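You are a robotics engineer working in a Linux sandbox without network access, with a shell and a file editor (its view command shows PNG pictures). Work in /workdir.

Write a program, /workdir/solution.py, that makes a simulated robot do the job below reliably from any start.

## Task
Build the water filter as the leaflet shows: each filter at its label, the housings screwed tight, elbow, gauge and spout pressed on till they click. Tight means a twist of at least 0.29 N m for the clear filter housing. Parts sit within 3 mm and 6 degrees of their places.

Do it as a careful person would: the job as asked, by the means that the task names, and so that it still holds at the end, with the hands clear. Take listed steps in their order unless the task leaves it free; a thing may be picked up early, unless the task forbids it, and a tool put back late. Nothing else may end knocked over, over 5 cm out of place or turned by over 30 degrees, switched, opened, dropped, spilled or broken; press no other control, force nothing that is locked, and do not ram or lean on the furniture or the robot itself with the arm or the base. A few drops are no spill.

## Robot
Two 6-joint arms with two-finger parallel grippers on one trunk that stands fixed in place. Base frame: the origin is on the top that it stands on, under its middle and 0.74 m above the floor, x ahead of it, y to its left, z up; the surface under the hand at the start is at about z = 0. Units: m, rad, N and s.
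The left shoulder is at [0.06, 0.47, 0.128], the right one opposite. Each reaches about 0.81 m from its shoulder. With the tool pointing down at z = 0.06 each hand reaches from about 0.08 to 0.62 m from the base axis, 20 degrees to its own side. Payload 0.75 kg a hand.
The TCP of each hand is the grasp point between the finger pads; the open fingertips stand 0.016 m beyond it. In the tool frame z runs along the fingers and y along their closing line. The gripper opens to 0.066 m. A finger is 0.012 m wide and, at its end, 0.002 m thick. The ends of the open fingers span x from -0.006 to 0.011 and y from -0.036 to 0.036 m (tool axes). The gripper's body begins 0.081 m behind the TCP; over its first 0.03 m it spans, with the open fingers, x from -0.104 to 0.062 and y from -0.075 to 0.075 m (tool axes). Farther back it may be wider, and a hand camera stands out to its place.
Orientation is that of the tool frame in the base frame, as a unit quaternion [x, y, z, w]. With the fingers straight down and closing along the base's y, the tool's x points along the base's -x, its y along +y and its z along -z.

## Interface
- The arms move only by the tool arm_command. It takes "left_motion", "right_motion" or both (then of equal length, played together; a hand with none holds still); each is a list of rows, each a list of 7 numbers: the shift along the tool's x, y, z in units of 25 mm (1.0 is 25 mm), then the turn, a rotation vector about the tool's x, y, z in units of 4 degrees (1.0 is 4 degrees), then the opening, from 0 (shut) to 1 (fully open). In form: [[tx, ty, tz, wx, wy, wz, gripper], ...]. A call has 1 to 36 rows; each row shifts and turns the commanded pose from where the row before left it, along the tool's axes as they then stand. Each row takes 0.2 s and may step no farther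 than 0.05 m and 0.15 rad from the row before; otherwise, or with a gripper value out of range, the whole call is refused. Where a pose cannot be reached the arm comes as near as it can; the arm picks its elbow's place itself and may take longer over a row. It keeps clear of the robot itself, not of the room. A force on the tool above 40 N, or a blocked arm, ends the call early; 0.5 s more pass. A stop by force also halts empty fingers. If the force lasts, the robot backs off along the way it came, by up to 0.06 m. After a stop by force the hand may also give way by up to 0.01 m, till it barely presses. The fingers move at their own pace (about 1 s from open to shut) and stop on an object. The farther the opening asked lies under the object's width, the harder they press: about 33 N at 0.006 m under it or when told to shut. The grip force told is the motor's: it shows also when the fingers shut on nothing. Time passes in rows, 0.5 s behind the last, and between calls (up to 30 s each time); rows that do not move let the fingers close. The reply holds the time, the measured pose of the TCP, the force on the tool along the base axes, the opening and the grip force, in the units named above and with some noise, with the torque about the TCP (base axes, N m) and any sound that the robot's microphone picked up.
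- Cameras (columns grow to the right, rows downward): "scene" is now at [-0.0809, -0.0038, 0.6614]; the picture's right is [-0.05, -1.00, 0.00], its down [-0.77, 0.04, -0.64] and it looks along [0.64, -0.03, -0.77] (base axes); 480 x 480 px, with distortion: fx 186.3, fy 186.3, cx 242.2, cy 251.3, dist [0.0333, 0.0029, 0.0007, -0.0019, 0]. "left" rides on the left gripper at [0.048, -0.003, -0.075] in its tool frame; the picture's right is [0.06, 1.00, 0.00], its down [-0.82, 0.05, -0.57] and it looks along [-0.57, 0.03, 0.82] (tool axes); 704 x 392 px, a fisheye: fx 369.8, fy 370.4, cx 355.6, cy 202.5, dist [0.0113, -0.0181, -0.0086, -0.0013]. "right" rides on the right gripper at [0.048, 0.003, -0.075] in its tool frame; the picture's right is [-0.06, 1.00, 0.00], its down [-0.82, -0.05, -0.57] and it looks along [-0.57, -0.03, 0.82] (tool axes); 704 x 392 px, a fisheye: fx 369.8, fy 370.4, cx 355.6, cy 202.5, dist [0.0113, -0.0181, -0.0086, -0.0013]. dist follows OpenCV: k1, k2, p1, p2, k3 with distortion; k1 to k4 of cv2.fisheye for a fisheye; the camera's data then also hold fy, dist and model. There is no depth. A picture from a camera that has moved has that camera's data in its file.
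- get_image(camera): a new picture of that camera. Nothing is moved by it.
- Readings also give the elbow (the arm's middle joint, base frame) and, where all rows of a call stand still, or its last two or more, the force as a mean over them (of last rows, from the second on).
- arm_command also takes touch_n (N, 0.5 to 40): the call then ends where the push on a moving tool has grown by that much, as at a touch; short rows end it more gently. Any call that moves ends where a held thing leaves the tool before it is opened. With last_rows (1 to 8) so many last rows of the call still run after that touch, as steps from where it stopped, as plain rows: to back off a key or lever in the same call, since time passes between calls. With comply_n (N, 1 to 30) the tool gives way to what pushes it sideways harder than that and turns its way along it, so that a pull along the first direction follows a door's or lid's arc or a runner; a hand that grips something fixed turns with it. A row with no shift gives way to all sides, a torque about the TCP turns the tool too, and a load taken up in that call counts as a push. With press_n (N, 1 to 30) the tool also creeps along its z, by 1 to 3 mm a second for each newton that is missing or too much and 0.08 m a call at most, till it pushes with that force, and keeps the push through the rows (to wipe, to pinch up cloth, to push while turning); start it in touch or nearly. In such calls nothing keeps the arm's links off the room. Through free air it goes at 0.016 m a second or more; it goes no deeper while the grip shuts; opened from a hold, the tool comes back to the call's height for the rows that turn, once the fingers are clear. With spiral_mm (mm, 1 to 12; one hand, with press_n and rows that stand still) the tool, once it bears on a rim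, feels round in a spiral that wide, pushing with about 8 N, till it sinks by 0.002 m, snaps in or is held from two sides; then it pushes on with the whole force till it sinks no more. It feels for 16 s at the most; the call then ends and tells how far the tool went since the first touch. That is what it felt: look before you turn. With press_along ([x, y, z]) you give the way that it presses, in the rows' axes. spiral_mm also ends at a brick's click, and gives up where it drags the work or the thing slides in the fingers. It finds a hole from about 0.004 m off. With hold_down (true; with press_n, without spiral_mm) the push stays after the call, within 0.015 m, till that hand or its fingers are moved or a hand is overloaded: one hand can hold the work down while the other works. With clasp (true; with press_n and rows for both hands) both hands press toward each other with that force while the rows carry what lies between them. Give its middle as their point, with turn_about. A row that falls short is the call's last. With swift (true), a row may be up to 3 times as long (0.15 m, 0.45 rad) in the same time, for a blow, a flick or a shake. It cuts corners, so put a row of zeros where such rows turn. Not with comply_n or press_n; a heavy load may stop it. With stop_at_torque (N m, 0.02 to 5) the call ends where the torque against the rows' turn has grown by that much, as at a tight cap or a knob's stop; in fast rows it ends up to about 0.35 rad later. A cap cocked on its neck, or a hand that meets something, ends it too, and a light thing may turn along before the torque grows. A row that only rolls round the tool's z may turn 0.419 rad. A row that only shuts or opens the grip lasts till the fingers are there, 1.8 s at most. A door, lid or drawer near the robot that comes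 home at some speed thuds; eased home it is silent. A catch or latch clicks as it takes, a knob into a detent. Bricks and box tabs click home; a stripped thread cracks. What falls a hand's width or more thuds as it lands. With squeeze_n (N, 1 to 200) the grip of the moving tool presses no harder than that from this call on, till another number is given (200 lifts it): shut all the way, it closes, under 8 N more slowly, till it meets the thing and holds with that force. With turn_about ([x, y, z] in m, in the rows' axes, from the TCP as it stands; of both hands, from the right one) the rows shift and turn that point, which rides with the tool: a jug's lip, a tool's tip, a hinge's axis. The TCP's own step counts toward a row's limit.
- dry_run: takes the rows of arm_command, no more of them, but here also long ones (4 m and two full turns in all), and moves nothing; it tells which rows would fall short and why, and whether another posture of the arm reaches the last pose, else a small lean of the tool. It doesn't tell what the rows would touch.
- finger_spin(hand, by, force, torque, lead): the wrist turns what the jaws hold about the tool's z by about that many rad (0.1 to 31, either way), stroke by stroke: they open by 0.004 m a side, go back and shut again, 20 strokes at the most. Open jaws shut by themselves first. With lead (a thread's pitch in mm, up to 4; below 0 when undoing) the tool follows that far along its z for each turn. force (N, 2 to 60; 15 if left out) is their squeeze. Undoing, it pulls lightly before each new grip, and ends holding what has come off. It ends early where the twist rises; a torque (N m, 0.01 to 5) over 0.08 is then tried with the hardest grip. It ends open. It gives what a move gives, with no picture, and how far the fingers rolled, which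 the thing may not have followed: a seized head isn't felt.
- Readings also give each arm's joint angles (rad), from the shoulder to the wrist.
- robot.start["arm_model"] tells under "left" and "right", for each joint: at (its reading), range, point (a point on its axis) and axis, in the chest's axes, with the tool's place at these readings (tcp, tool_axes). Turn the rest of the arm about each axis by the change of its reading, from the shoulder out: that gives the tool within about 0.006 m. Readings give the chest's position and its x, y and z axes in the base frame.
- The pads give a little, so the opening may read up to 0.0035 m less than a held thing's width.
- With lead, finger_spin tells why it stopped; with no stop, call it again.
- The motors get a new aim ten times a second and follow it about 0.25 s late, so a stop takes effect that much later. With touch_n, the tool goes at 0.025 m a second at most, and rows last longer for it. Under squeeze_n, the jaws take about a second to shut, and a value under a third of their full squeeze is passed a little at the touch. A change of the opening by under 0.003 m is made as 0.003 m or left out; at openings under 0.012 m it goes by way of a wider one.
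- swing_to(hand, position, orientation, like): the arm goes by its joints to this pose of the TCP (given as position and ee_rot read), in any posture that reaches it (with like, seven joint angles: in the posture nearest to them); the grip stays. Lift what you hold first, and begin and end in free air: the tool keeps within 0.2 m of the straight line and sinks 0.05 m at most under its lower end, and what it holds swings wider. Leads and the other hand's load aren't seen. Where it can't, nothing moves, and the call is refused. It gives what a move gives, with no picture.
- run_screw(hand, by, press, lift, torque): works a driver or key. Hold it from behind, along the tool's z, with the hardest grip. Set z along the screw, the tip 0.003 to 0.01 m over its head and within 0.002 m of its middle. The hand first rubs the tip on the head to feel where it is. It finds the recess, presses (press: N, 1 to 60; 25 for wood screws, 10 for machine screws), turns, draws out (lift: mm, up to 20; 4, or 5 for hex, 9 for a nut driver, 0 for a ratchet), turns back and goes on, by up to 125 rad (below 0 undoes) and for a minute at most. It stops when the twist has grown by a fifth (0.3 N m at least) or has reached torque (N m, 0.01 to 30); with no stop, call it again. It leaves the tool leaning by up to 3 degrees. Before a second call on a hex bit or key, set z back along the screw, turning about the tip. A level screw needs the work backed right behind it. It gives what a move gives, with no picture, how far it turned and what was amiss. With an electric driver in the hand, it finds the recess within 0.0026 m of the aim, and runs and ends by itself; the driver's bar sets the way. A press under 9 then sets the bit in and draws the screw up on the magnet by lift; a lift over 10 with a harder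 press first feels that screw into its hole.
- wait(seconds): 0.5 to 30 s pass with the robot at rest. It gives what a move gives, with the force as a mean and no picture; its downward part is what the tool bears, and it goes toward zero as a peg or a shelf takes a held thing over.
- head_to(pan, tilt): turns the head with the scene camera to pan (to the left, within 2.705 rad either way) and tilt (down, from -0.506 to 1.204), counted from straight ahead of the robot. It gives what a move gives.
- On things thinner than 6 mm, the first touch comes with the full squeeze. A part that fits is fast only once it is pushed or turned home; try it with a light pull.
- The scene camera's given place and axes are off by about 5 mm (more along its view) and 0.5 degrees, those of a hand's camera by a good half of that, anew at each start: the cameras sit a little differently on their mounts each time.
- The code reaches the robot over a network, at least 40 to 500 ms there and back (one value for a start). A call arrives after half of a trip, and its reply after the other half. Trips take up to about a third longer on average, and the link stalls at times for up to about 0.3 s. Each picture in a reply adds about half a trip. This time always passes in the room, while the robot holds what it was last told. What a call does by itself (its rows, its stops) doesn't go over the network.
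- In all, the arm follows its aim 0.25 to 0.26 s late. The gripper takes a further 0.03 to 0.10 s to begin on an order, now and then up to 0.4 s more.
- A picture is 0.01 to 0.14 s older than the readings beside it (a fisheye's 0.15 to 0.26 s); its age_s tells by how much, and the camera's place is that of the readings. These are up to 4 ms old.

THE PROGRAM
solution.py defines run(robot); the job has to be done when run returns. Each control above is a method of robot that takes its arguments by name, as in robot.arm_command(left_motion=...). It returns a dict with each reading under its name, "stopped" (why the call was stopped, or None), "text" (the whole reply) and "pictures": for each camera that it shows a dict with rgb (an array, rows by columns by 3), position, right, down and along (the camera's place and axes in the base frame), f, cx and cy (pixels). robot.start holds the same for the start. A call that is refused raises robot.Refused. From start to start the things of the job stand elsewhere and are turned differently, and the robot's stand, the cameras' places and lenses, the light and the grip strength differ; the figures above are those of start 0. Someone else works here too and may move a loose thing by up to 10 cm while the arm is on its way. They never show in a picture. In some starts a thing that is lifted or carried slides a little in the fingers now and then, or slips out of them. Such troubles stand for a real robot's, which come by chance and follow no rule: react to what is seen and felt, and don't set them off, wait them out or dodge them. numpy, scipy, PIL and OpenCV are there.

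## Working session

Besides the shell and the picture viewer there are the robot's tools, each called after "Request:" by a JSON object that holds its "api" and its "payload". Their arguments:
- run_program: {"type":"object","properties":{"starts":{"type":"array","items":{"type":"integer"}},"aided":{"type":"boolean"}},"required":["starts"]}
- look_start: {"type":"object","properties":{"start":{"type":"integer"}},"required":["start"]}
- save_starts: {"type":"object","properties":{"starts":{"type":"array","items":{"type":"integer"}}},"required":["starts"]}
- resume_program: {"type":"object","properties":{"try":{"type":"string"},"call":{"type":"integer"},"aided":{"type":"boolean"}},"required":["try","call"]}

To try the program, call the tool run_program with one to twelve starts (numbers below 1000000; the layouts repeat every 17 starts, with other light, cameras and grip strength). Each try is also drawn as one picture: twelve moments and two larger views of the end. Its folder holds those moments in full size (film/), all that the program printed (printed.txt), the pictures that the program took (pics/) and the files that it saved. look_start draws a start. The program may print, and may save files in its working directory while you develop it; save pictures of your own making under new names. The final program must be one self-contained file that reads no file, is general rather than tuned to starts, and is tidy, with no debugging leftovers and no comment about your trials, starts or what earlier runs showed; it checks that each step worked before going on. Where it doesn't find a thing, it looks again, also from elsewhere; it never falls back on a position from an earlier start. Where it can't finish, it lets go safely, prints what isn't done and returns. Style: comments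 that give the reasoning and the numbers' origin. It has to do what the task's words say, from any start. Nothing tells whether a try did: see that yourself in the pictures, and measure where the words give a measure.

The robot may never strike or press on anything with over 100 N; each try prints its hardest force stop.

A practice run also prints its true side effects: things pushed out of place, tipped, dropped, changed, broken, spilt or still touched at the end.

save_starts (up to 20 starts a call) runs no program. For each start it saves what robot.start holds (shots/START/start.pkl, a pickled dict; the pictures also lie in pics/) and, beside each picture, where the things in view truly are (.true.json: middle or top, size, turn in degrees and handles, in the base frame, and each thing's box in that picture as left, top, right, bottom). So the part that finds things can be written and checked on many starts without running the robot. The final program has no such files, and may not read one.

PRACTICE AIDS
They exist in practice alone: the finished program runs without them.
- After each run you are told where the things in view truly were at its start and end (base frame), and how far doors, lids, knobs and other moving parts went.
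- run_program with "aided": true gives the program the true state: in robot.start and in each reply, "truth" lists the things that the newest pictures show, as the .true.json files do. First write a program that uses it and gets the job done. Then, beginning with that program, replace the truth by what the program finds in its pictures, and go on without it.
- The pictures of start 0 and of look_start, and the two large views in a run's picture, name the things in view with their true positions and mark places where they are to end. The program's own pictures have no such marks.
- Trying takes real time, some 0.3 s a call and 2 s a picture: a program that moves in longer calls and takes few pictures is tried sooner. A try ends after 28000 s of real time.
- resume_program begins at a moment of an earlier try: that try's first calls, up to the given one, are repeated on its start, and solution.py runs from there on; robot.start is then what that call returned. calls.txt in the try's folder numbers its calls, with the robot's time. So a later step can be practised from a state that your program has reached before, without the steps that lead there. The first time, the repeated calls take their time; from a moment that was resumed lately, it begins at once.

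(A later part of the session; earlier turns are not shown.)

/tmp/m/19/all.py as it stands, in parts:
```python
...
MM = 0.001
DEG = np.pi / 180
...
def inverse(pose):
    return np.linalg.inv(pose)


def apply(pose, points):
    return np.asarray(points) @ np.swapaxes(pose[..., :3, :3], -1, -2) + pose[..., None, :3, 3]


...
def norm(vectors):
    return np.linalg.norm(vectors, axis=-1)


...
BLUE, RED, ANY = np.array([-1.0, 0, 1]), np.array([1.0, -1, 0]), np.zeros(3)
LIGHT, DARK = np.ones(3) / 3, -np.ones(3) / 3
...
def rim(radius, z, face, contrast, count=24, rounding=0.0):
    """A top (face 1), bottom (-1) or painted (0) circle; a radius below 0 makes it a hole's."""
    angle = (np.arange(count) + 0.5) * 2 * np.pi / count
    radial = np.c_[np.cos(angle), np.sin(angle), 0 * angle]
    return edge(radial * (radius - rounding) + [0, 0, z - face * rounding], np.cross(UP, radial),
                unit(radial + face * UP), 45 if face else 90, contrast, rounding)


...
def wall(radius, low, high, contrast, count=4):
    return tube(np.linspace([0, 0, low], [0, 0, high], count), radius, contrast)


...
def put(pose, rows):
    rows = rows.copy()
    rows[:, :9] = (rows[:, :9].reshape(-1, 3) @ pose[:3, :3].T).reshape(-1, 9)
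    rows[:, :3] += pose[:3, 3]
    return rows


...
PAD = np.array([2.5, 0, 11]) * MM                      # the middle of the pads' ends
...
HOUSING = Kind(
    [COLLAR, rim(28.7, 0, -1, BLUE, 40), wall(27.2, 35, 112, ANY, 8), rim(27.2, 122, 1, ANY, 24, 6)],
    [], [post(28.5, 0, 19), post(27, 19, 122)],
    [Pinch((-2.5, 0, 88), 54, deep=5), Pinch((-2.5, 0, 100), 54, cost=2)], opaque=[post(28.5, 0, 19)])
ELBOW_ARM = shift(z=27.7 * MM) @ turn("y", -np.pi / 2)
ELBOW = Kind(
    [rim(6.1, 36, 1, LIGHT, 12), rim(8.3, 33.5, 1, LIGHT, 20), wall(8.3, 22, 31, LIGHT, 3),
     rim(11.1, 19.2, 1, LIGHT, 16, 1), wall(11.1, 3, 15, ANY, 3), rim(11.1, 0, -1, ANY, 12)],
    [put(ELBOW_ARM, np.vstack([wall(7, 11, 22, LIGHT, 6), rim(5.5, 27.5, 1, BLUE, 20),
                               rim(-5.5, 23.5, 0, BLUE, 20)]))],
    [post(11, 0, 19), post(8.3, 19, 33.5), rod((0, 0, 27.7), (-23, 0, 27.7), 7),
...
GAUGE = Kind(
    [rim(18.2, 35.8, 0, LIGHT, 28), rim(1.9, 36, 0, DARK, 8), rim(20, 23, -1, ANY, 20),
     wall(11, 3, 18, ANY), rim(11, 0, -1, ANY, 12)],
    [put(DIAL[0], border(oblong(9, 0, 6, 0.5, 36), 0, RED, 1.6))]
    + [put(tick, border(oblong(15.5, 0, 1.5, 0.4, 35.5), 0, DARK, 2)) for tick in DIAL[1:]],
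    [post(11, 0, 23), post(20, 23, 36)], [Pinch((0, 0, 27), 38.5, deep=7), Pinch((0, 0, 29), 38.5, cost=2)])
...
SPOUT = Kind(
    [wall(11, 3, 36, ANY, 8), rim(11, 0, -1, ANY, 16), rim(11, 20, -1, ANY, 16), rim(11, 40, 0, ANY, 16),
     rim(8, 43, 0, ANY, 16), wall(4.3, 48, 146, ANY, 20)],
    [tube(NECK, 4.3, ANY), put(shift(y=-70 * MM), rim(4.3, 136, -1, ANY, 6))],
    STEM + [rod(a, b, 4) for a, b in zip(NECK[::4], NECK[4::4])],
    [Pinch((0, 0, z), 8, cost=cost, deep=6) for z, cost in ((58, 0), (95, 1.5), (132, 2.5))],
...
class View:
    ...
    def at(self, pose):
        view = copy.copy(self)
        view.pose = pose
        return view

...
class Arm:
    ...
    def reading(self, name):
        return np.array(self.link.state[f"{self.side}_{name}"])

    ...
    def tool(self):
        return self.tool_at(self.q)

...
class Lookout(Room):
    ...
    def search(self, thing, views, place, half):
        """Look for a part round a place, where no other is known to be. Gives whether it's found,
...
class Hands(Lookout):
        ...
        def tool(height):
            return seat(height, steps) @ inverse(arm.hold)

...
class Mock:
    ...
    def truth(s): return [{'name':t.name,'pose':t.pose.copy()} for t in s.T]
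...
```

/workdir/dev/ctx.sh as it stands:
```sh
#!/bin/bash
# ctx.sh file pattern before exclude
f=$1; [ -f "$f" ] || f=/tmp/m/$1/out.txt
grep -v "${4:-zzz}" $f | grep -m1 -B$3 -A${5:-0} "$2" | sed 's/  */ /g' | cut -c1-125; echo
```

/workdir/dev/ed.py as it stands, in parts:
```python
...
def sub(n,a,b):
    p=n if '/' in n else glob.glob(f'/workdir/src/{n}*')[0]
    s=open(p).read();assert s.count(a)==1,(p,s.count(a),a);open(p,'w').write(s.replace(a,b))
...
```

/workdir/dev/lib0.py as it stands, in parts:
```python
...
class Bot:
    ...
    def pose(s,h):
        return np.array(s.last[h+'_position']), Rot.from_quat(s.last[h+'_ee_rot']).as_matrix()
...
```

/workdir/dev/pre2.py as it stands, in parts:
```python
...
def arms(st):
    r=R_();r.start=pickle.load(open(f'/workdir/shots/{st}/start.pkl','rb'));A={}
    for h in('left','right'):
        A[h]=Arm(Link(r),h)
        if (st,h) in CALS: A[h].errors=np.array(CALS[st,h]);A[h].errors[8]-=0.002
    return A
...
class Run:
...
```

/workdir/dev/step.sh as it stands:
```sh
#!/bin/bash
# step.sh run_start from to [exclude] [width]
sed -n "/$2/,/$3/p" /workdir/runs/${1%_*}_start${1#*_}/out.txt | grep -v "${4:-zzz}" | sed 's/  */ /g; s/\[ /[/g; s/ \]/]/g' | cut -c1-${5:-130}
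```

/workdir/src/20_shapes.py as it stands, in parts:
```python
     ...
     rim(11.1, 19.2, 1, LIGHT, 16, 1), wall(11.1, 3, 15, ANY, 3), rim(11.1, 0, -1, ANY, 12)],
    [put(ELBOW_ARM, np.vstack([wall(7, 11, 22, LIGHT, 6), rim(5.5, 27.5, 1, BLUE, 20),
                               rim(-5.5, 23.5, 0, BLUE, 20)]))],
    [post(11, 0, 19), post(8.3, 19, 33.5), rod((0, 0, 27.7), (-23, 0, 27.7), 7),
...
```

```bash
cd /workdir; export OMP_NUM_THREADS=1 OPENBLAS_NUM_THREADS=1; cat > dev/g1.py <<'E'
exec(open('/workdir/dev/pre3.py').read())
# where the true part sits in the tool at each grip
K={'spout':SPOUT,'elbow':ELBOW,'gauge':GAUGE,'housing':HOUSING}[sys.argv[2]]
for d in sorted(glob.glob(f'/workdir/runs/{sys.argv[1]}_start*')):
    r=Run(sys.argv[1],int(d.split('start')[1]));step=''
    for l in r.text.splitlines():
        if 'STEP' in l: step=l.split()[3]
        if 'gripped gap' in l and step==sys.argv[2]:
            i=int(l[1:].split()[0])
            out=[]
            for j in (i-1,i,i+1):
                for c in r.C[1:j+1]:
                    if isinstance(c[2],dict): r.w.link.state.update(c[2])
                a=r.w.arms['right_motion' in r.C[i][1]];ts=[t for t in r.truth(j) if t.kind is K]
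                if not ts: continue
                t=min(ts,key=lambda t:norm(t.place-a.tool[:3,3]));pad=apply(a.tool,[PAD])[0];h=(pad-t.place)@t.pose[:3,2]
                p=apply(inverse(a.tool),[t.place+h*t.pose[:3,2]])[0]/MM
                out.append('%s h%.0f t%d'%(p,h/MM,t.tilt))
            print(r.st,i,a.side[0],'gap',l.split()[4],'tilt %.0f'%(np.arccos(-a.tool[2,2])/DEG),'roll %.0f'%(a.tool[2,1]/DEG),' | '.join(out))
E
python3 dev/g1.py 020 spout
```

```text
18 759 r gap 8.0 tilt 55 roll -3 [ 5.3 -5.1  6.9] h52 t4 | [ 6.7 -5.4  4.9] h52 t4 | [ 6.9 -4.1  4.6] h53 t4
19 692 r gap 7.8 tilt 59 roll -4 [ 8.  -0.1  2.6] h54 t4 | [7.8 2.8 3. ] h55 t5 | [8.8 1.6 1.1] h55 t4
19 727 r gap 7.8 tilt 57 roll -7 [ 2.4 -2.1 11.1] h87 t6 | [ 2.2 -1.3 11.4] h86 t6 | [ 2.4 -0.7 11.1] h86 t7
19 743 l gap 7.8 tilt 63 roll 3 [4.5 1.3 6.2] h53 t6 | [4.5 2.5 6.3] h54 t6 | [4.4 1.4 6.3] h53 t6
21 1685 r gap 5.6 tilt 46 roll -2 [8.2 0.9 4. ] h51 t4 | [7.6 2.2 4.6] h52 t4 | [8.6 2.9 3.1] h51 t6
22 658 r gap 8.2 tilt 56 roll -4 [ 5.6 -1.7  6.5] h59 t4 | [ 5.5 -2.9  6.7] h57 t4 | [ 5.9 -3.1  6.1] h58 t4
24 730 r gap 8.0 tilt 57 roll -5 [ 6.  -0.3  6.1] h56 t4 | [ 5.7 -0.4  6.4] h56 t3 | [ 5.8 -0.8  6.2] h56 t4
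24 800 l gap 7.5 tilt 51 roll 3 [ 7.3 -1.5  4. ] h56 t5 | [6.7 0.6 5.2] h55 t4 | [ 7.4 -0.3  4.5] h56 t2
24 818 l gap 5.5 tilt 50 roll 0 [ 7.5 -0.8  3.8] h47 t5 | [ 9.7 -0.2  1.3] h50 t3 | [ 9.2 -1.1  2. ] h50 t3
25 726 r gap 8.0 tilt 53 roll -4 [6.2 1.2 5.6] h53 t4 | [6.4 1.9 5.5] h53 t4 | [6.4 2.7 5.4] h54 t4
25 734 l gap 8.0 tilt 57 roll 1 [ 3.7 -0.7  9.3] h128 t2 | [ 4.3 -0.2  8.3] h129 t2 | [ 4.  -0.9  8.8] h129 t2
25 827 l gap 8.0 tilt 55 roll -0 [ 4.5 -0.6  7.6] h53 t5 | [ 4.8 -1.1  7.2] h53 t5 | [ 4.  -1.7  8.5] h53 t4
25 844 l gap 8.0 tilt 53 roll -2 [6.4 0.1 5.7] h56 t4 | [ 6.4 -0.4  5.7] h56 t5 | [6.5 0.3 5.7] h56 t4
26 754 r gap 7.8 tilt 54 roll 4 [5.3 1.6 7. ] h128 t4 | [ 5.5 -0.9  6.6] h127 t5 | [ 5.2 -0.6  7. ] h127 t4
26 796 l gap 7.8 tilt 56 roll -5 [ 6.5 -2.2  5.3] h57 t5 | [ 6.4 -2.1  5.5] h56 t5 | [ 6.4 -1.8  5.5] h57 t5
27 762 r gap 5.8 tilt 58 roll -1 [6.7 0.4 2.5] h53 t4 | [6.9 0.5 2.8] h51 t3 | [6.9 0.2 2.7] h50 t4
27 818 l gap 8.0 tilt 51 roll -3 [5.9 0.6 6.5] h56 t5 | [4.8 0.1 8. ] h56 t4 | [ 5.1 -0.7  7.6] h56 t4
30 1296 r gap 6.0 tilt 53 roll -4 [ 8.4 -3.8  2.4] h56 t4 | [ 9.3 -3.5  1.3] h56 t3 | [ 9.2 -3.3  1.4] h57 t4
31 1067 r gap 7.9 tilt 54 roll -3 [5.2 0.1 7. ] h55 t4 | [ 4.8 -1.   7.7] h55 t3 | [ 4.8 -0.7  7.6] h55 t4
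33 680 r gap 7.8 tilt 56 roll -4 [7.1 0.2 4.3] h57 t4 | [6.8 1.5 4.9] h57 t4 | [6.8 1.4 4.9] h57 t4
33 729 r gap 7.8 tilt 55 roll -5 [ 5.9 -2.8  6.5] h55 t6 | [ 5.8 -0.6  6.7] h55 t7 | [ 5.6 -0.8  6.9] h55 t5
33 752 r gap 7.8 tilt 57 roll -4 [ 6.9 -4.4  4.5] h53 t5 | [ 5.8 -1.   6.1] h52 t6 | [ 5.8 -1.   6.1] h52 t6
33 777 r gap 5.7 tilt 54 roll -5 [ 7.2 -3.3  4.7] h51 t5 | [ 8.1 -1.2  3.6] h51 t6 | [ 8.2 -1.2  3.5] h51 t6
```

```bash
cd /workdir; export OMP_NUM_THREADS=1 OPENBLAS_NUM_THREADS=1; cat > dev/g2.py <<'E'
exec(open('/workdir/dev/pre3.py').read())
for spec in sys.argv[1:]:
    n,st,i0,i1,name=spec.split(':');r=Run(n,int(st));up=None;print(spec)
    for j in range(int(i0),int(i1)+1):
        if r.C[j][0]!='arm_command': continue
        for c in r.C[1:j+1]:
            if isinstance(c[2],dict): r.w.link.state.update(c[2])
        if up is None: a=r.w.arms['right_motion' in r.C[j][1]];up=a.tool[2,:3]
        ts=[t for t in r.C[j][2]['truth'] if name in t['name']]
        if not ts or a.side+'_motion' not in r.C[j][1]: continue
        t=min(ts,key=lambda t:norm(t['centre']-a.tool[:3,3]))
        print('  ',j,len(r.C[j][1][a.side+'_motion']),'tcp',a.tool[:3,3]/MM,'hand tilted %.0f'%(np.arccos(min(a.tool[2,:3]@up,1))/DEG),'part',t['tilt'],'centre in tool',apply(inverse(a.tool)@r.G,[t['centre']])[0]/MM,'gap',a.reading('finger_gap'),[(x['tilt'],x['centre'][2]) for x in r.C[j][2]['truth'] if 'grey tray' in x['name'] and x['tilt']])
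E
python3 dev/g2.py 020:19:450:457:housing 020:19:692:699:spout 020:21:1685:1691:spout 020:22:658:665:spout 020:18:759:766:spout 020:30:1296:1303:spout
```

```text
020:19:450:457:housing
   450 1 tcp [446.2 389.1  94.2] hand tilted 0 part 0 centre in tool [21.9  2.2 20.6] gap 0.0536 []
   451 4 tcp [445.5 389.9 117.3] hand tilted 0 part 1 centre in tool [22.   2.3 20.7] gap 0.0536 []
   453 36 tcp [475.   37.3 268.3] hand tilted 28 part 28 centre in tool [24.2 -0.8 19.6] gap 0.0536 []
   454 10 tcp [391.5 -54.7 264.5] hand tilted 2 part 2 centre in tool [23.1  0.2 20.6] gap 0.0536 []
   457 5 tcp [393.5 -52.6 250.4] hand tilted 1 part 1 centre in tool [24.2 -0.7 21. ] gap 0.0536 []
020:19:692:699:spout
   692 1 tcp [ 458.9 -375.1   67.6] hand tilted 0 part 5 centre in tool [-20.9  34.9 -26.5] gap 0.0078 []
   693 4 tcp [ 456.3 -375.3   88.1] hand tilted 1 part 4 centre in tool [-21.2  32.9 -27.5] gap 0.0078 [(7, 0.023)]
   695 36 tcp [464.8 -96.6 173.5] hand tilted 21 part 18 centre in tool [-22.3  28.9 -25.5] gap 0.0074 []
   696 6 tcp [473.6 -78.8 136.5] hand tilted 5 part 2 centre in tool [-22.1  29.4 -24.6] gap 0.0074 []
   699 2 tcp [469.2 -73.3 131.9] hand tilted 5 part 1 centre in tool [-21.9  28.5 -25.1] gap 0.0074 []
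020:21:1685:1691:spout
   1685 1 tcp [ 446.  -364.4   64.6] hand tilted 0 part 4 centre in tool [-46.1   9.7   1.8] gap 0.0056 []
   1686 4 tcp [ 442.2 -366.4   81.6] hand tilted 1 part 6 centre in tool [-46.    9.9   0.5] gap 0.0056 [(6, 0.021)]
   1688 30 tcp [151.5 -94.2 137.9] hand tilted 8 part 33 centre in tool [-27.7 -29.2   8. ] gap 0.0043 [(22, 0.069)]
   1691 9 tcp [152.1 -85.4 114.3] hand tilted 13 part 30 centre in tool [-32.7 -29.2 -19. ] gap 0.0007 [(16, 0.06)]
020:22:658:665:spout
   658 1 tcp [ 396.  -365.    70.4] hand tilted 0 part 4 centre in tool [-20.8  28.6 -21.9] gap 0.0082 []
   659 4 tcp [ 396.1 -365.1   92.9] hand tilted 0 part 4 centre in tool [-20.3  28.5 -21.7] gap 0.0082 []
   661 36 tcp [ 391.  -131.6  136.2] hand tilted 33 part 29 centre in tool [-18.5  34.3 -19.7] gap 0.0082 []
   662 7 tcp [ 406.6 -103.8  137.6] hand tilted 5 part 5 centre in tool [-18.4  35.5 -20.3] gap 0.0082 []
   665 6 tcp [405.7 -98.7 115.8] hand tilted 7 part 0 centre in tool [-19.2  34.1 -20.9] gap 0.0082 []
020:18:759:766:spout
   759 1 tcp [ 449.4 -380.2   65.1] hand tilted 0 part 4 centre in tool [-28.2  28.1 -19.4] gap 0.008 []
   760 4 tcp [ 448.2 -380.5   86.6] hand tilted 0 part 4 centre in tool [-27.8  29.  -19.6] gap 0.008 []
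   762 36 tcp [ 405.9 -147.5  151.1] hand tilted 12 part 9 centre in tool [-28.2  34.4 -19.7] gap 0.008 []
   763 4 tcp [ 411.9 -141.2  139.6] hand tilted 3 part 1 centre in tool [-28.3  34.7 -18.9] gap 0.008 []
   766 7 tcp [ 413.1 -137.6  115.9] hand tilted 3 part 1 centre in tool [-28.9  35.  -19.6] gap 0.008 []
020:30:1296:1303:spout
   1296 1 tcp [ 372.5 -383.4   68.4] hand tilted 0 part 3 centre in tool [-33.1  23.6  -7.3] gap 0.006 []
   1297 4 tcp [ 371.8 -384.2   90.4] hand tilted 1 part 4 centre in tool [-32.9  23.9  -6.7] gap 0.0056 []
   1299 36 tcp [ 354.7 -152.2  138. ] hand tilted 3 part 2 centre in tool [-34.6  28.2  -7.1] gap 0.0056 []
   1300 2 tcp [ 355.  -152.5  137.5] hand tilted 3 part 2 centre in tool [-33.9  28.8  -7.2] gap 0.0056 []
   1303 7 tcp [ 353.6 -146.2  113.5] hand tilted 3 part 1 centre in tool [-34.   28.3  -6.9] gap 0.0056 []
```

```bash
cd /workdir; dev/ctx.sh runs/020_start24/out.txt "TROUBLE the fingers met" 6 "zzz" 0 | cut -c1-120 | head -24; echo; dev/step.sh 020_25 "STEP spout 0" "STEP spout 2" "ease\|creep\|press \|register\|face" 130 | head -30; grep -h TROUBLE runs/020_*/out.txt | sed 's/.*TROUBLE//' | cut -c1-60 | sort | uniq -c | sort -rn | head -30
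```

```text
[110 204s] STEP ring 2 0
[110 204s] plan ring left grip 1 23 turn 14 [5.2 inf]
[112 210s] inspect 1 ring 0.77 at [271.4 306.6 10.2] lean 1.4 ERR [ 0.4 0.7 -1.8]
[115 216s] creep [ 1.4 -1.1 4.7] sup 8.9 bend 2.28 [5.9 5. ]
[116 217s] ease [266.1 279.4 29.6] sup 4.9
[117 218s] ease [266.6 278.9 29.5] sup 2.6
[117 218s] TROUBLE the fingers met something on their way to the ring


[717 975s] STEP spout 0
[717 975s] plan spout right grip 0 -10 turn 10 RELAY [350. 0. 200.] [inf inf inf 8.8 inf 8.6]
[719 980s] inspect 1 spout 0.73 at [425.3 -340.6 4.4] lean 3.7 yaw 86.8 ERR [0.1 -1.9 -0.6] -1.1 tilt 4
[726 987s] gripped gap 8.0 32.7 [4.1 4.1 0.1]
[727 988s] plan spout right grip 0 -10 turn 19 RELAY [250. 0. 200.] [inf inf inf 11.2 inf 11.4]
[728 997s] plan spout left grip 6 1 turn 1 [4.1 inf]
[730 1000s] inspect 1 spout 0.69 at [253.1 0.1 197.7] lean 1.7 yaw -72.8 ERR [-1.9 -1.1 -0.] 2.3 tilt 2
[734 1006s] gripped gap 8.0 32.8 [-0.8 2.8 -0.2]
[741 1017s] inspect 2 onbase spout 0.76 at [170.9 3.5 69.9] lean 0.4 yaw 14.4 ERR [1.7 1.9 -0.2] 0.4 tilt 1
[750 1024s] inspect 2 onbase spout 0.74 at [169.4 0.1 52.7] lean 0.1 yaw 14.6 ERR [1.6 2.6 -0.8] 0.6
[750 1024s] station 52 miss [-0.5 -0.2 0.7]
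[754 1044s] >> arm_command {'spiral_mm': 3, 'press_n': 5, 'press_along': [0.8169023107367772, 0.01034861049933747, 0.5766832067727
[754 1044s] spiral [3.9 -0.8 -2.4] [1. -4.3 10.3] sup 9.4
[757 1047s] TROUBLE the spout caught on an edge
[757 1047s] STEP spout 1
[758 1048s] plan spout left grip 6 1 turn 21 [4.7 inf]
[762 1053s] inspect 2 onbase spout 0.74 at [167.9 2.7 77.4] lean 2.7 yaw -39.0 ERR [-2.4 2.1 -0.3] 0.0 tilt 2
[770 1059s] inspect 2 onbase spout 0.78 at [169. -0.4 51.3] lean 1.5 yaw -46.2 ERR [-2.1 -1.5 -0.8] -1.2 tilt 1
[770 1059s] station 52 miss [-0.6 -0.9 -0.7]
[780 1066s] inspect 2 onbase spout 0.78 at [169.4 0.7 52.] lean 0.3 yaw -44.8 ERR [1. 2.1 0.5] -0.8
[780 1066s] station 52 miss [-0.9 0.3 0.]
[786 1088s] >> arm_command {'spiral_mm': 3, 'press_n': 5, 'press_along': [0.8400081898934445, 0.005687924407129388, 0.542543904608
[786 1088s] spiral [6.5 3.9 -2.3] [-1. 2.5 7.4] sup 7.6
[791 1093s] TROUBLE the spout caught on an edge
[791 1093s] STEP spout 2
     25  the filter doesn't sit on its pin
     10  no way to carry the elbow
      8  the ring doesn't lie flat round its socket
      7  the fingers didn't close on the elbow
      7  the base isn't where it was
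      7  no way to carry the ring
      4  the spout isn't where it should be
      3  the spout wasn't found
      3  the housing caught on an edge
      3  the fingers met something on their way to the ring
      2  the spout caught on an edge
      2  the elbow isn't where it should be
      1  the right arm stopped in row 9 (right hand): the held thing
      1  the right arm stopped in row 3 (right hand): the held thing
      1  the left arm stopped in row 7 (left hand): the force on the
      1  the left arm stopped in row 5 (left hand): the held thing l
      1  the left arm stopped in row 3 (left hand): the held thing l
      1  the left arm stopped in row 2 (left hand): the arm was bloc
      1  no clear way for the left arm
```

```bash
cd /workdir; export OMP_NUM_THREADS=1 OPENBLAS_NUM_THREADS=1; cat dev/i2.py; Z=1 python3 dev/i2.py 020:21:1440 020:21:1449 020:21:1494 020:25:566; python3 - <<'E'
import re,glob,numpy as np,collections
R=collections.defaultdict(list)
for f in glob.glob('/workdir/runs/020_*/out.txt'):
    for l in open(f):
        m=re.search(r'inspect (\d) (onbase )?(\w+) ([\d.]+) at.*ERR \[(.*?)\] ?(-?[\d.]+)?',l)
        if m:
            e=np.array(m[5].split(),float);y=abs(float(m[6])) if m[6] else 0
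            ok=np.linalg.norm(e)<(7 if m[3]=='spout' or not m[2] else 4) and y<5
            R[m[3],ok].append(float(m[4]))
for k in sorted(R): print(k,len(R[k]),np.percentile(R[k],[0,2,10,50,90,100]).round(2))
E
```

```text
exec(open('/workdir/dev/pre3.py').read())
ims=[];R={}
for s in sys.argv[1:]:
    n,st,i=s.split(':');r=R.setdefault((n,st),Run(n,int(st)));e=min(cases(r),key=lambda e:abs(e['i']-int(i)));w,t,a=setup(r,e);V=[];f0=fit
    def fit(sub,views,*x,**k):
        o=f0(sub,views,*x,**k);V[:]=[v.at(p) for v,p in zip(views,o.cameras)];return o
    try: w.inspect(t,a,e['loose'] if not os.environ.get('L') else spread(2,2,3.5,3),e.get('alt',[]))
    except Trouble as x: print(x)
    fit=f0;print(s,_S[-1],error(r,e,t.pose,w.base.pose,t.kind)[0])
    ims+=[draw(v,[t],w.things,1.,(0,0,704,392)) if not os.environ.get('Z') else draw(v,[t],w.things,size=350) for v in V]
sheet(ims,4 if os.environ.get('Z') else 2)
020:21:1440 ('   inspect 1', np.float64(0.5625)) [ 1.2 -2.1  0.5 34.1]
020:21:1449 ('   inspect 2', np.float64(0.6022727272727273)) [-0.4 -0.5  0.4 24.9]
020:21:1494 ('   inspect 2', np.float64(0.45454545454545453)) [-1.6 -4.1  9.1 19.8]
020:25:566 ('   inspect 1', np.float64(0.6375)) [-2.   1.4 -1.1  0.3]
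('elbow', np.False_) 27 [0.18 0.19 0.28 0.47 0.6  0.67]
('elbow', True) 91 [0.47 0.51 0.56 0.67 0.74 0.81]
('filter', np.False_) 55 [0.25 0.3  0.35 0.66 0.79 0.87]
('filter', True) 204 [0.47 0.58 0.67 0.76 0.84 0.93]
('gauge', True) 71 [0.66 0.71 0.75 0.84 0.91 0.94]
('housing', True) 255 [0.54 0.58 0.67 0.76 0.84 0.89]
('ring', np.False_) 44 [0.24 0.32 0.38 0.48 0.57 0.68]
('ring', True) 329 [0.44 0.73 0.79 0.85 0.91 0.94]
('spout', np.False_) 32 [0.2  0.22 0.29 0.55 0.72 0.81]
('spout', True) 75 [0.44 0.51 0.57 0.71 0.82 0.91]
```

View /tmp/a.png

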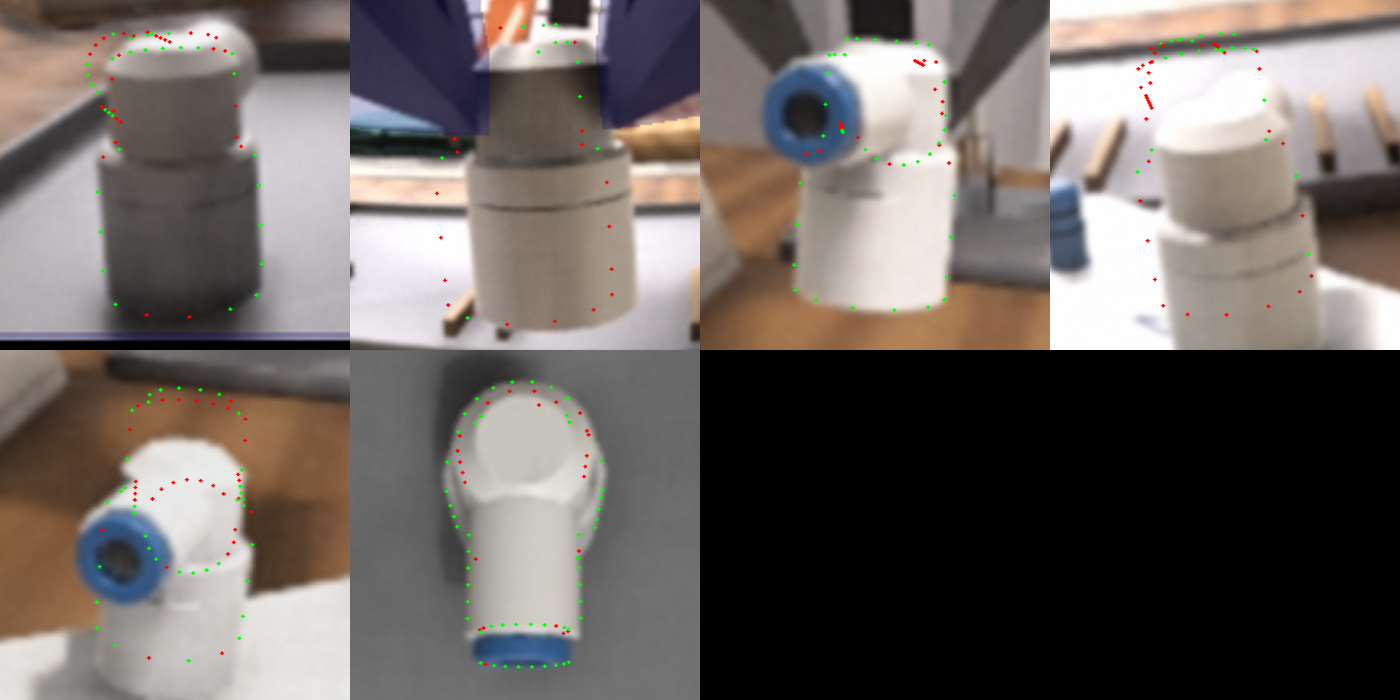

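```bash
cd /workdir; cat dev/ed.py; sed -n 55,86p src/10_geom.py; export OMP_NUM_THREADS=1 OPENBLAS_NUM_THREADS=1; cat dev/i4.py | head -20; (time python3 dev/i1.py 020 elbow) 2>&1 | tail -32 | cut -c1-140
```

```text
import glob
def sub(n,a,b):
    p=n if '/' in n else glob.glob(f'/workdir/src/{n}*')[0]
    s=open(p).read();assert s.count(a)==1,(p,s.count(a),a);open(p,'w').write(s.replace(a,b))
def between(n,a,b,new):
    p=n if '/' in n else glob.glob(f'/workdir/src/{n}*')[0]
    s=open(p).read();i=s.index(a);j=s.index(b,i) if b else len(s);open(p,'w').write(s[:i]+new+s[j:])
    return start @ from_vector(to_vector(inverse(start) @ end) * share)


def yaw_of(pose):
    return np.arctan2(pose[1, 0], pose[0, 0])


def lean_of(pose):
    return np.arccos(np.clip(pose[2, 2], -1, 1))


def on_table(pose):
    return shift(*pose[:2, 3]) @ turn("z", yaw_of(pose))


def wrap(angle):
    return (angle + np.pi) % (2 * np.pi) - np.pi


def norm(vectors):
    return np.linalg.norm(vectors, axis=-1)


def unit(vectors):
    return vectors / (norm(vectors)[..., None] + 1e-12)


def lattice(*axes):
    """All combinations of the values, one a row."""
    return np.stack(np.meshgrid(*axes, indexing="ij"), -1).reshape(-1, len(axes)).astype(float)


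# start the inspect from a wrong turn: does it come back?
exec(open('/workdir/dev/pre3.py').read())
rows={};rng=np.random.default_rng(0)
for r in runs(*sys.argv[1].split(',')):
    for e in cases(r):
        if e['name'] not in sys.argv[2] or e['caller'] in('deliver','inspect_load','set_down'): continue
        for d in(0,8,15,30):
            w,t,a=setup(r,e);_S.clear()
            if t not in w.mounted: break
            er=error(r,e,t.pose,w.base.pose,t.kind)[0];t.pose=shift(z=-er[2]*MM)@t.pose@turn('z',(d*rng.choice([-1,1])-er[3])*DEG)
            try: w.inspect(t,a,spread(2,2,2,3) if a.held is t else spread(2,2,3.5,3))
            except Trouble as x: print(r.st,e['i'],x);continue
            err,tr=error(r,e,t.pose,w.base.pose,t.kind);rows.setdefault((t.name,a.held is t,d),[]).append(err[3])
            if abs(err[3])>4 and os.environ.get('V'): print(r.st,e['i'],t.name,a.held is t,d,'%.2f'%_S[-1][1],err)
for k,v in sorted(rows.items()): print(k,len(v),np.percentile(np.abs(v),[50,90,100]))
020_start18 634 ('elbow', 'held') inspect_load 0.45 [-0.9 -3.4  2.6 -0.4] tilt 7
19 582 the elbow isn't where it should be
020_start21 1439 ('elbow', 'tray') come_to 0.56 [ 1.2 -2.1  0.5 34.1] tilt 0
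020_start21 1447 ('elbow', 'held') inspect_load 0.60 [-0.4 -0.5  0.4 24.9] tilt 1
020_start21 1451 ('elbow', 'held') inspect_load 0.50 [ 1.1  0.6  1.7 26.6] tilt 1
020_start21 1461 ('elbow', 'held') inspect_load 0.53 [ 0.2 -1.2  0.2 28.9] tilt 2
020_start21 1475 ('elbow', 'held') inspect_load 0.56 [ 1.5  1.9  1.7 28. ] tilt 3
020_start21 1487 ('elbow', 'held') take_and_turn 0.47 [-2.9 -5.8  1.9 20.5] tilt 5
020_start21 1492 ('elbow', 'base') let_go 0.45 [-1.6 -4.1  9.1 19.8] tilt 0
020_start21 1496 ('elbow', 'base') come_to 0.46 [-0.3 -2.8  7.7 19.4] tilt 0
020_start21 1504 ('elbow', 'held') take_and_turn 0.55 [-0.9 -0.6  3.  -3.2] tilt 9
21 1595 the elbow isn't where it should be
020_start21 1604 ('elbow', 'tray') come_to 0.49 [ 165.9  -47.6   17.1 -173.6] tilt 0
020_start25 639 ('elbow', 'held') take_and_turn 0.54 [ 0.5  2.   1.7 -4.4] tilt 5
020_start27 668 ('elbow', 'held') inspect_load 0.66 [ 0.1 -0.2  0.1  6. ] tilt 2
020_start27 678 ('elbow', 'held') inspect_load 0.61 [ 0.3 -0.1  0.5  6.5] tilt 1
020_start27 685 ('elbow', 'held') take_and_turn 0.58 [-0.2 -1.   0.4  4. ] tilt 2
020_start30 1114 ('elbow', 'held') inspect_load 0.56 [-0.7  0.  -0.2  9.7] tilt 3
020_start30 1136 ('elbow', 'held') inspect_load 0.48 [-0.2 -0.  -4.6  1.8] tilt 0
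020_start30 1140 ('elbow', 'held') inspect_load 0.46 [-0.3 -1.  -4.8  0.7] tilt 0
020_start30 1148 ('elbow', 'held') inspect_load 0.47 [-0.2 -0.6 -5.2  1. ] tilt 1
020_start30 1157 ('elbow', 'held') inspect_load 0.46 [-0.6 -0.2 -3.4 -0.2] tilt 1
020_start30 1176 ('elbow', 'base') let_go 0.57 [-0.2 -0.8  0.3 -4.5] tilt 0
('elbow', 'base') 31 share [45. 66.] mean [-0.1 -0.   0.8  0.1] sd [0.7 1.3 1.9 5. ]
('elbow', 'held') 60 share [45. 66.] mean [ 0.1 -0.4  0.4 -0. ] sd [1.  1.4 1.6 7.4]
('elbow', 'tray') 19 share [49. 63.] mean [0.7 0.3 0.3 0.3] sd [37.  10.9  4.  40. ]

real	0m23.699s
user	0m22.748s
sys	0m0.677s
```

```bash
cd /workdir; export OMP_NUM_THREADS=1 OPENBLAS_NUM_THREADS=1; python3 - <<'E'
exec(open('dev/ed.py').read())
sub('20','''    [put(ELBOW_ARM, np.vstack([wall(7, 11, 22, LIGHT, 6), rim(5.5, 27.5, 1, BLUE, 20),
                               rim(-5.5, 23.5, 0, BLUE, 20)]))],''','''    [put(ELBOW_ARM, np.vstack([wall(7, 11, 22, LIGHT, 6), rim(7, 23.5, 1, LIGHT, 16), rim(3, 27.5, 0, DARK, 10),
                               rim(5.5, 27.5, 1, BLUE, 24), rim(5.5, 23.5, -1, BLUE, 24)]))],''')
E
Z=1 python3 dev/i2.py 020:18:634 020:19:582 020:21:1449 020:21:1494 020:27:668 020:30:1114 020:30:1140 020:30:1176
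```

```text
020:18:634 ('   inspect 2', np.float64(0.48333333333333334)) [ 0.2 -3.4  1.1  1.6]
the elbow isn't where it should be
020:19:582 ('   inspect 1', np.float64(0.20253164556962025)) [-33.9 -59.5  -2.2  14.8]
020:21:1449 ('   inspect 2', np.float64(0.5777777777777777)) [-1.5 -2.3  0.7  5.4]
020:21:1494 ('   inspect 2', np.float64(0.5031446540880503)) [-3.2 -4.1  9.   9.2]
020:27:668 ('   inspect 2', np.float64(0.7794117647058824)) [ 0.4 -0.5  0.1  0.3]
020:30:1114 ('   inspect 1', np.float64(0.7)) [-0.9  1.1  0.7  1.5]
020:30:1140 ('   inspect 2', np.float64(0.45774647887323944)) [-0.6 -0.8 -4.6  0.7]
020:30:1176 ('   inspect 2', np.float64(0.6136363636363636)) [ 1.2 -3.8  1.  -1.8]
```

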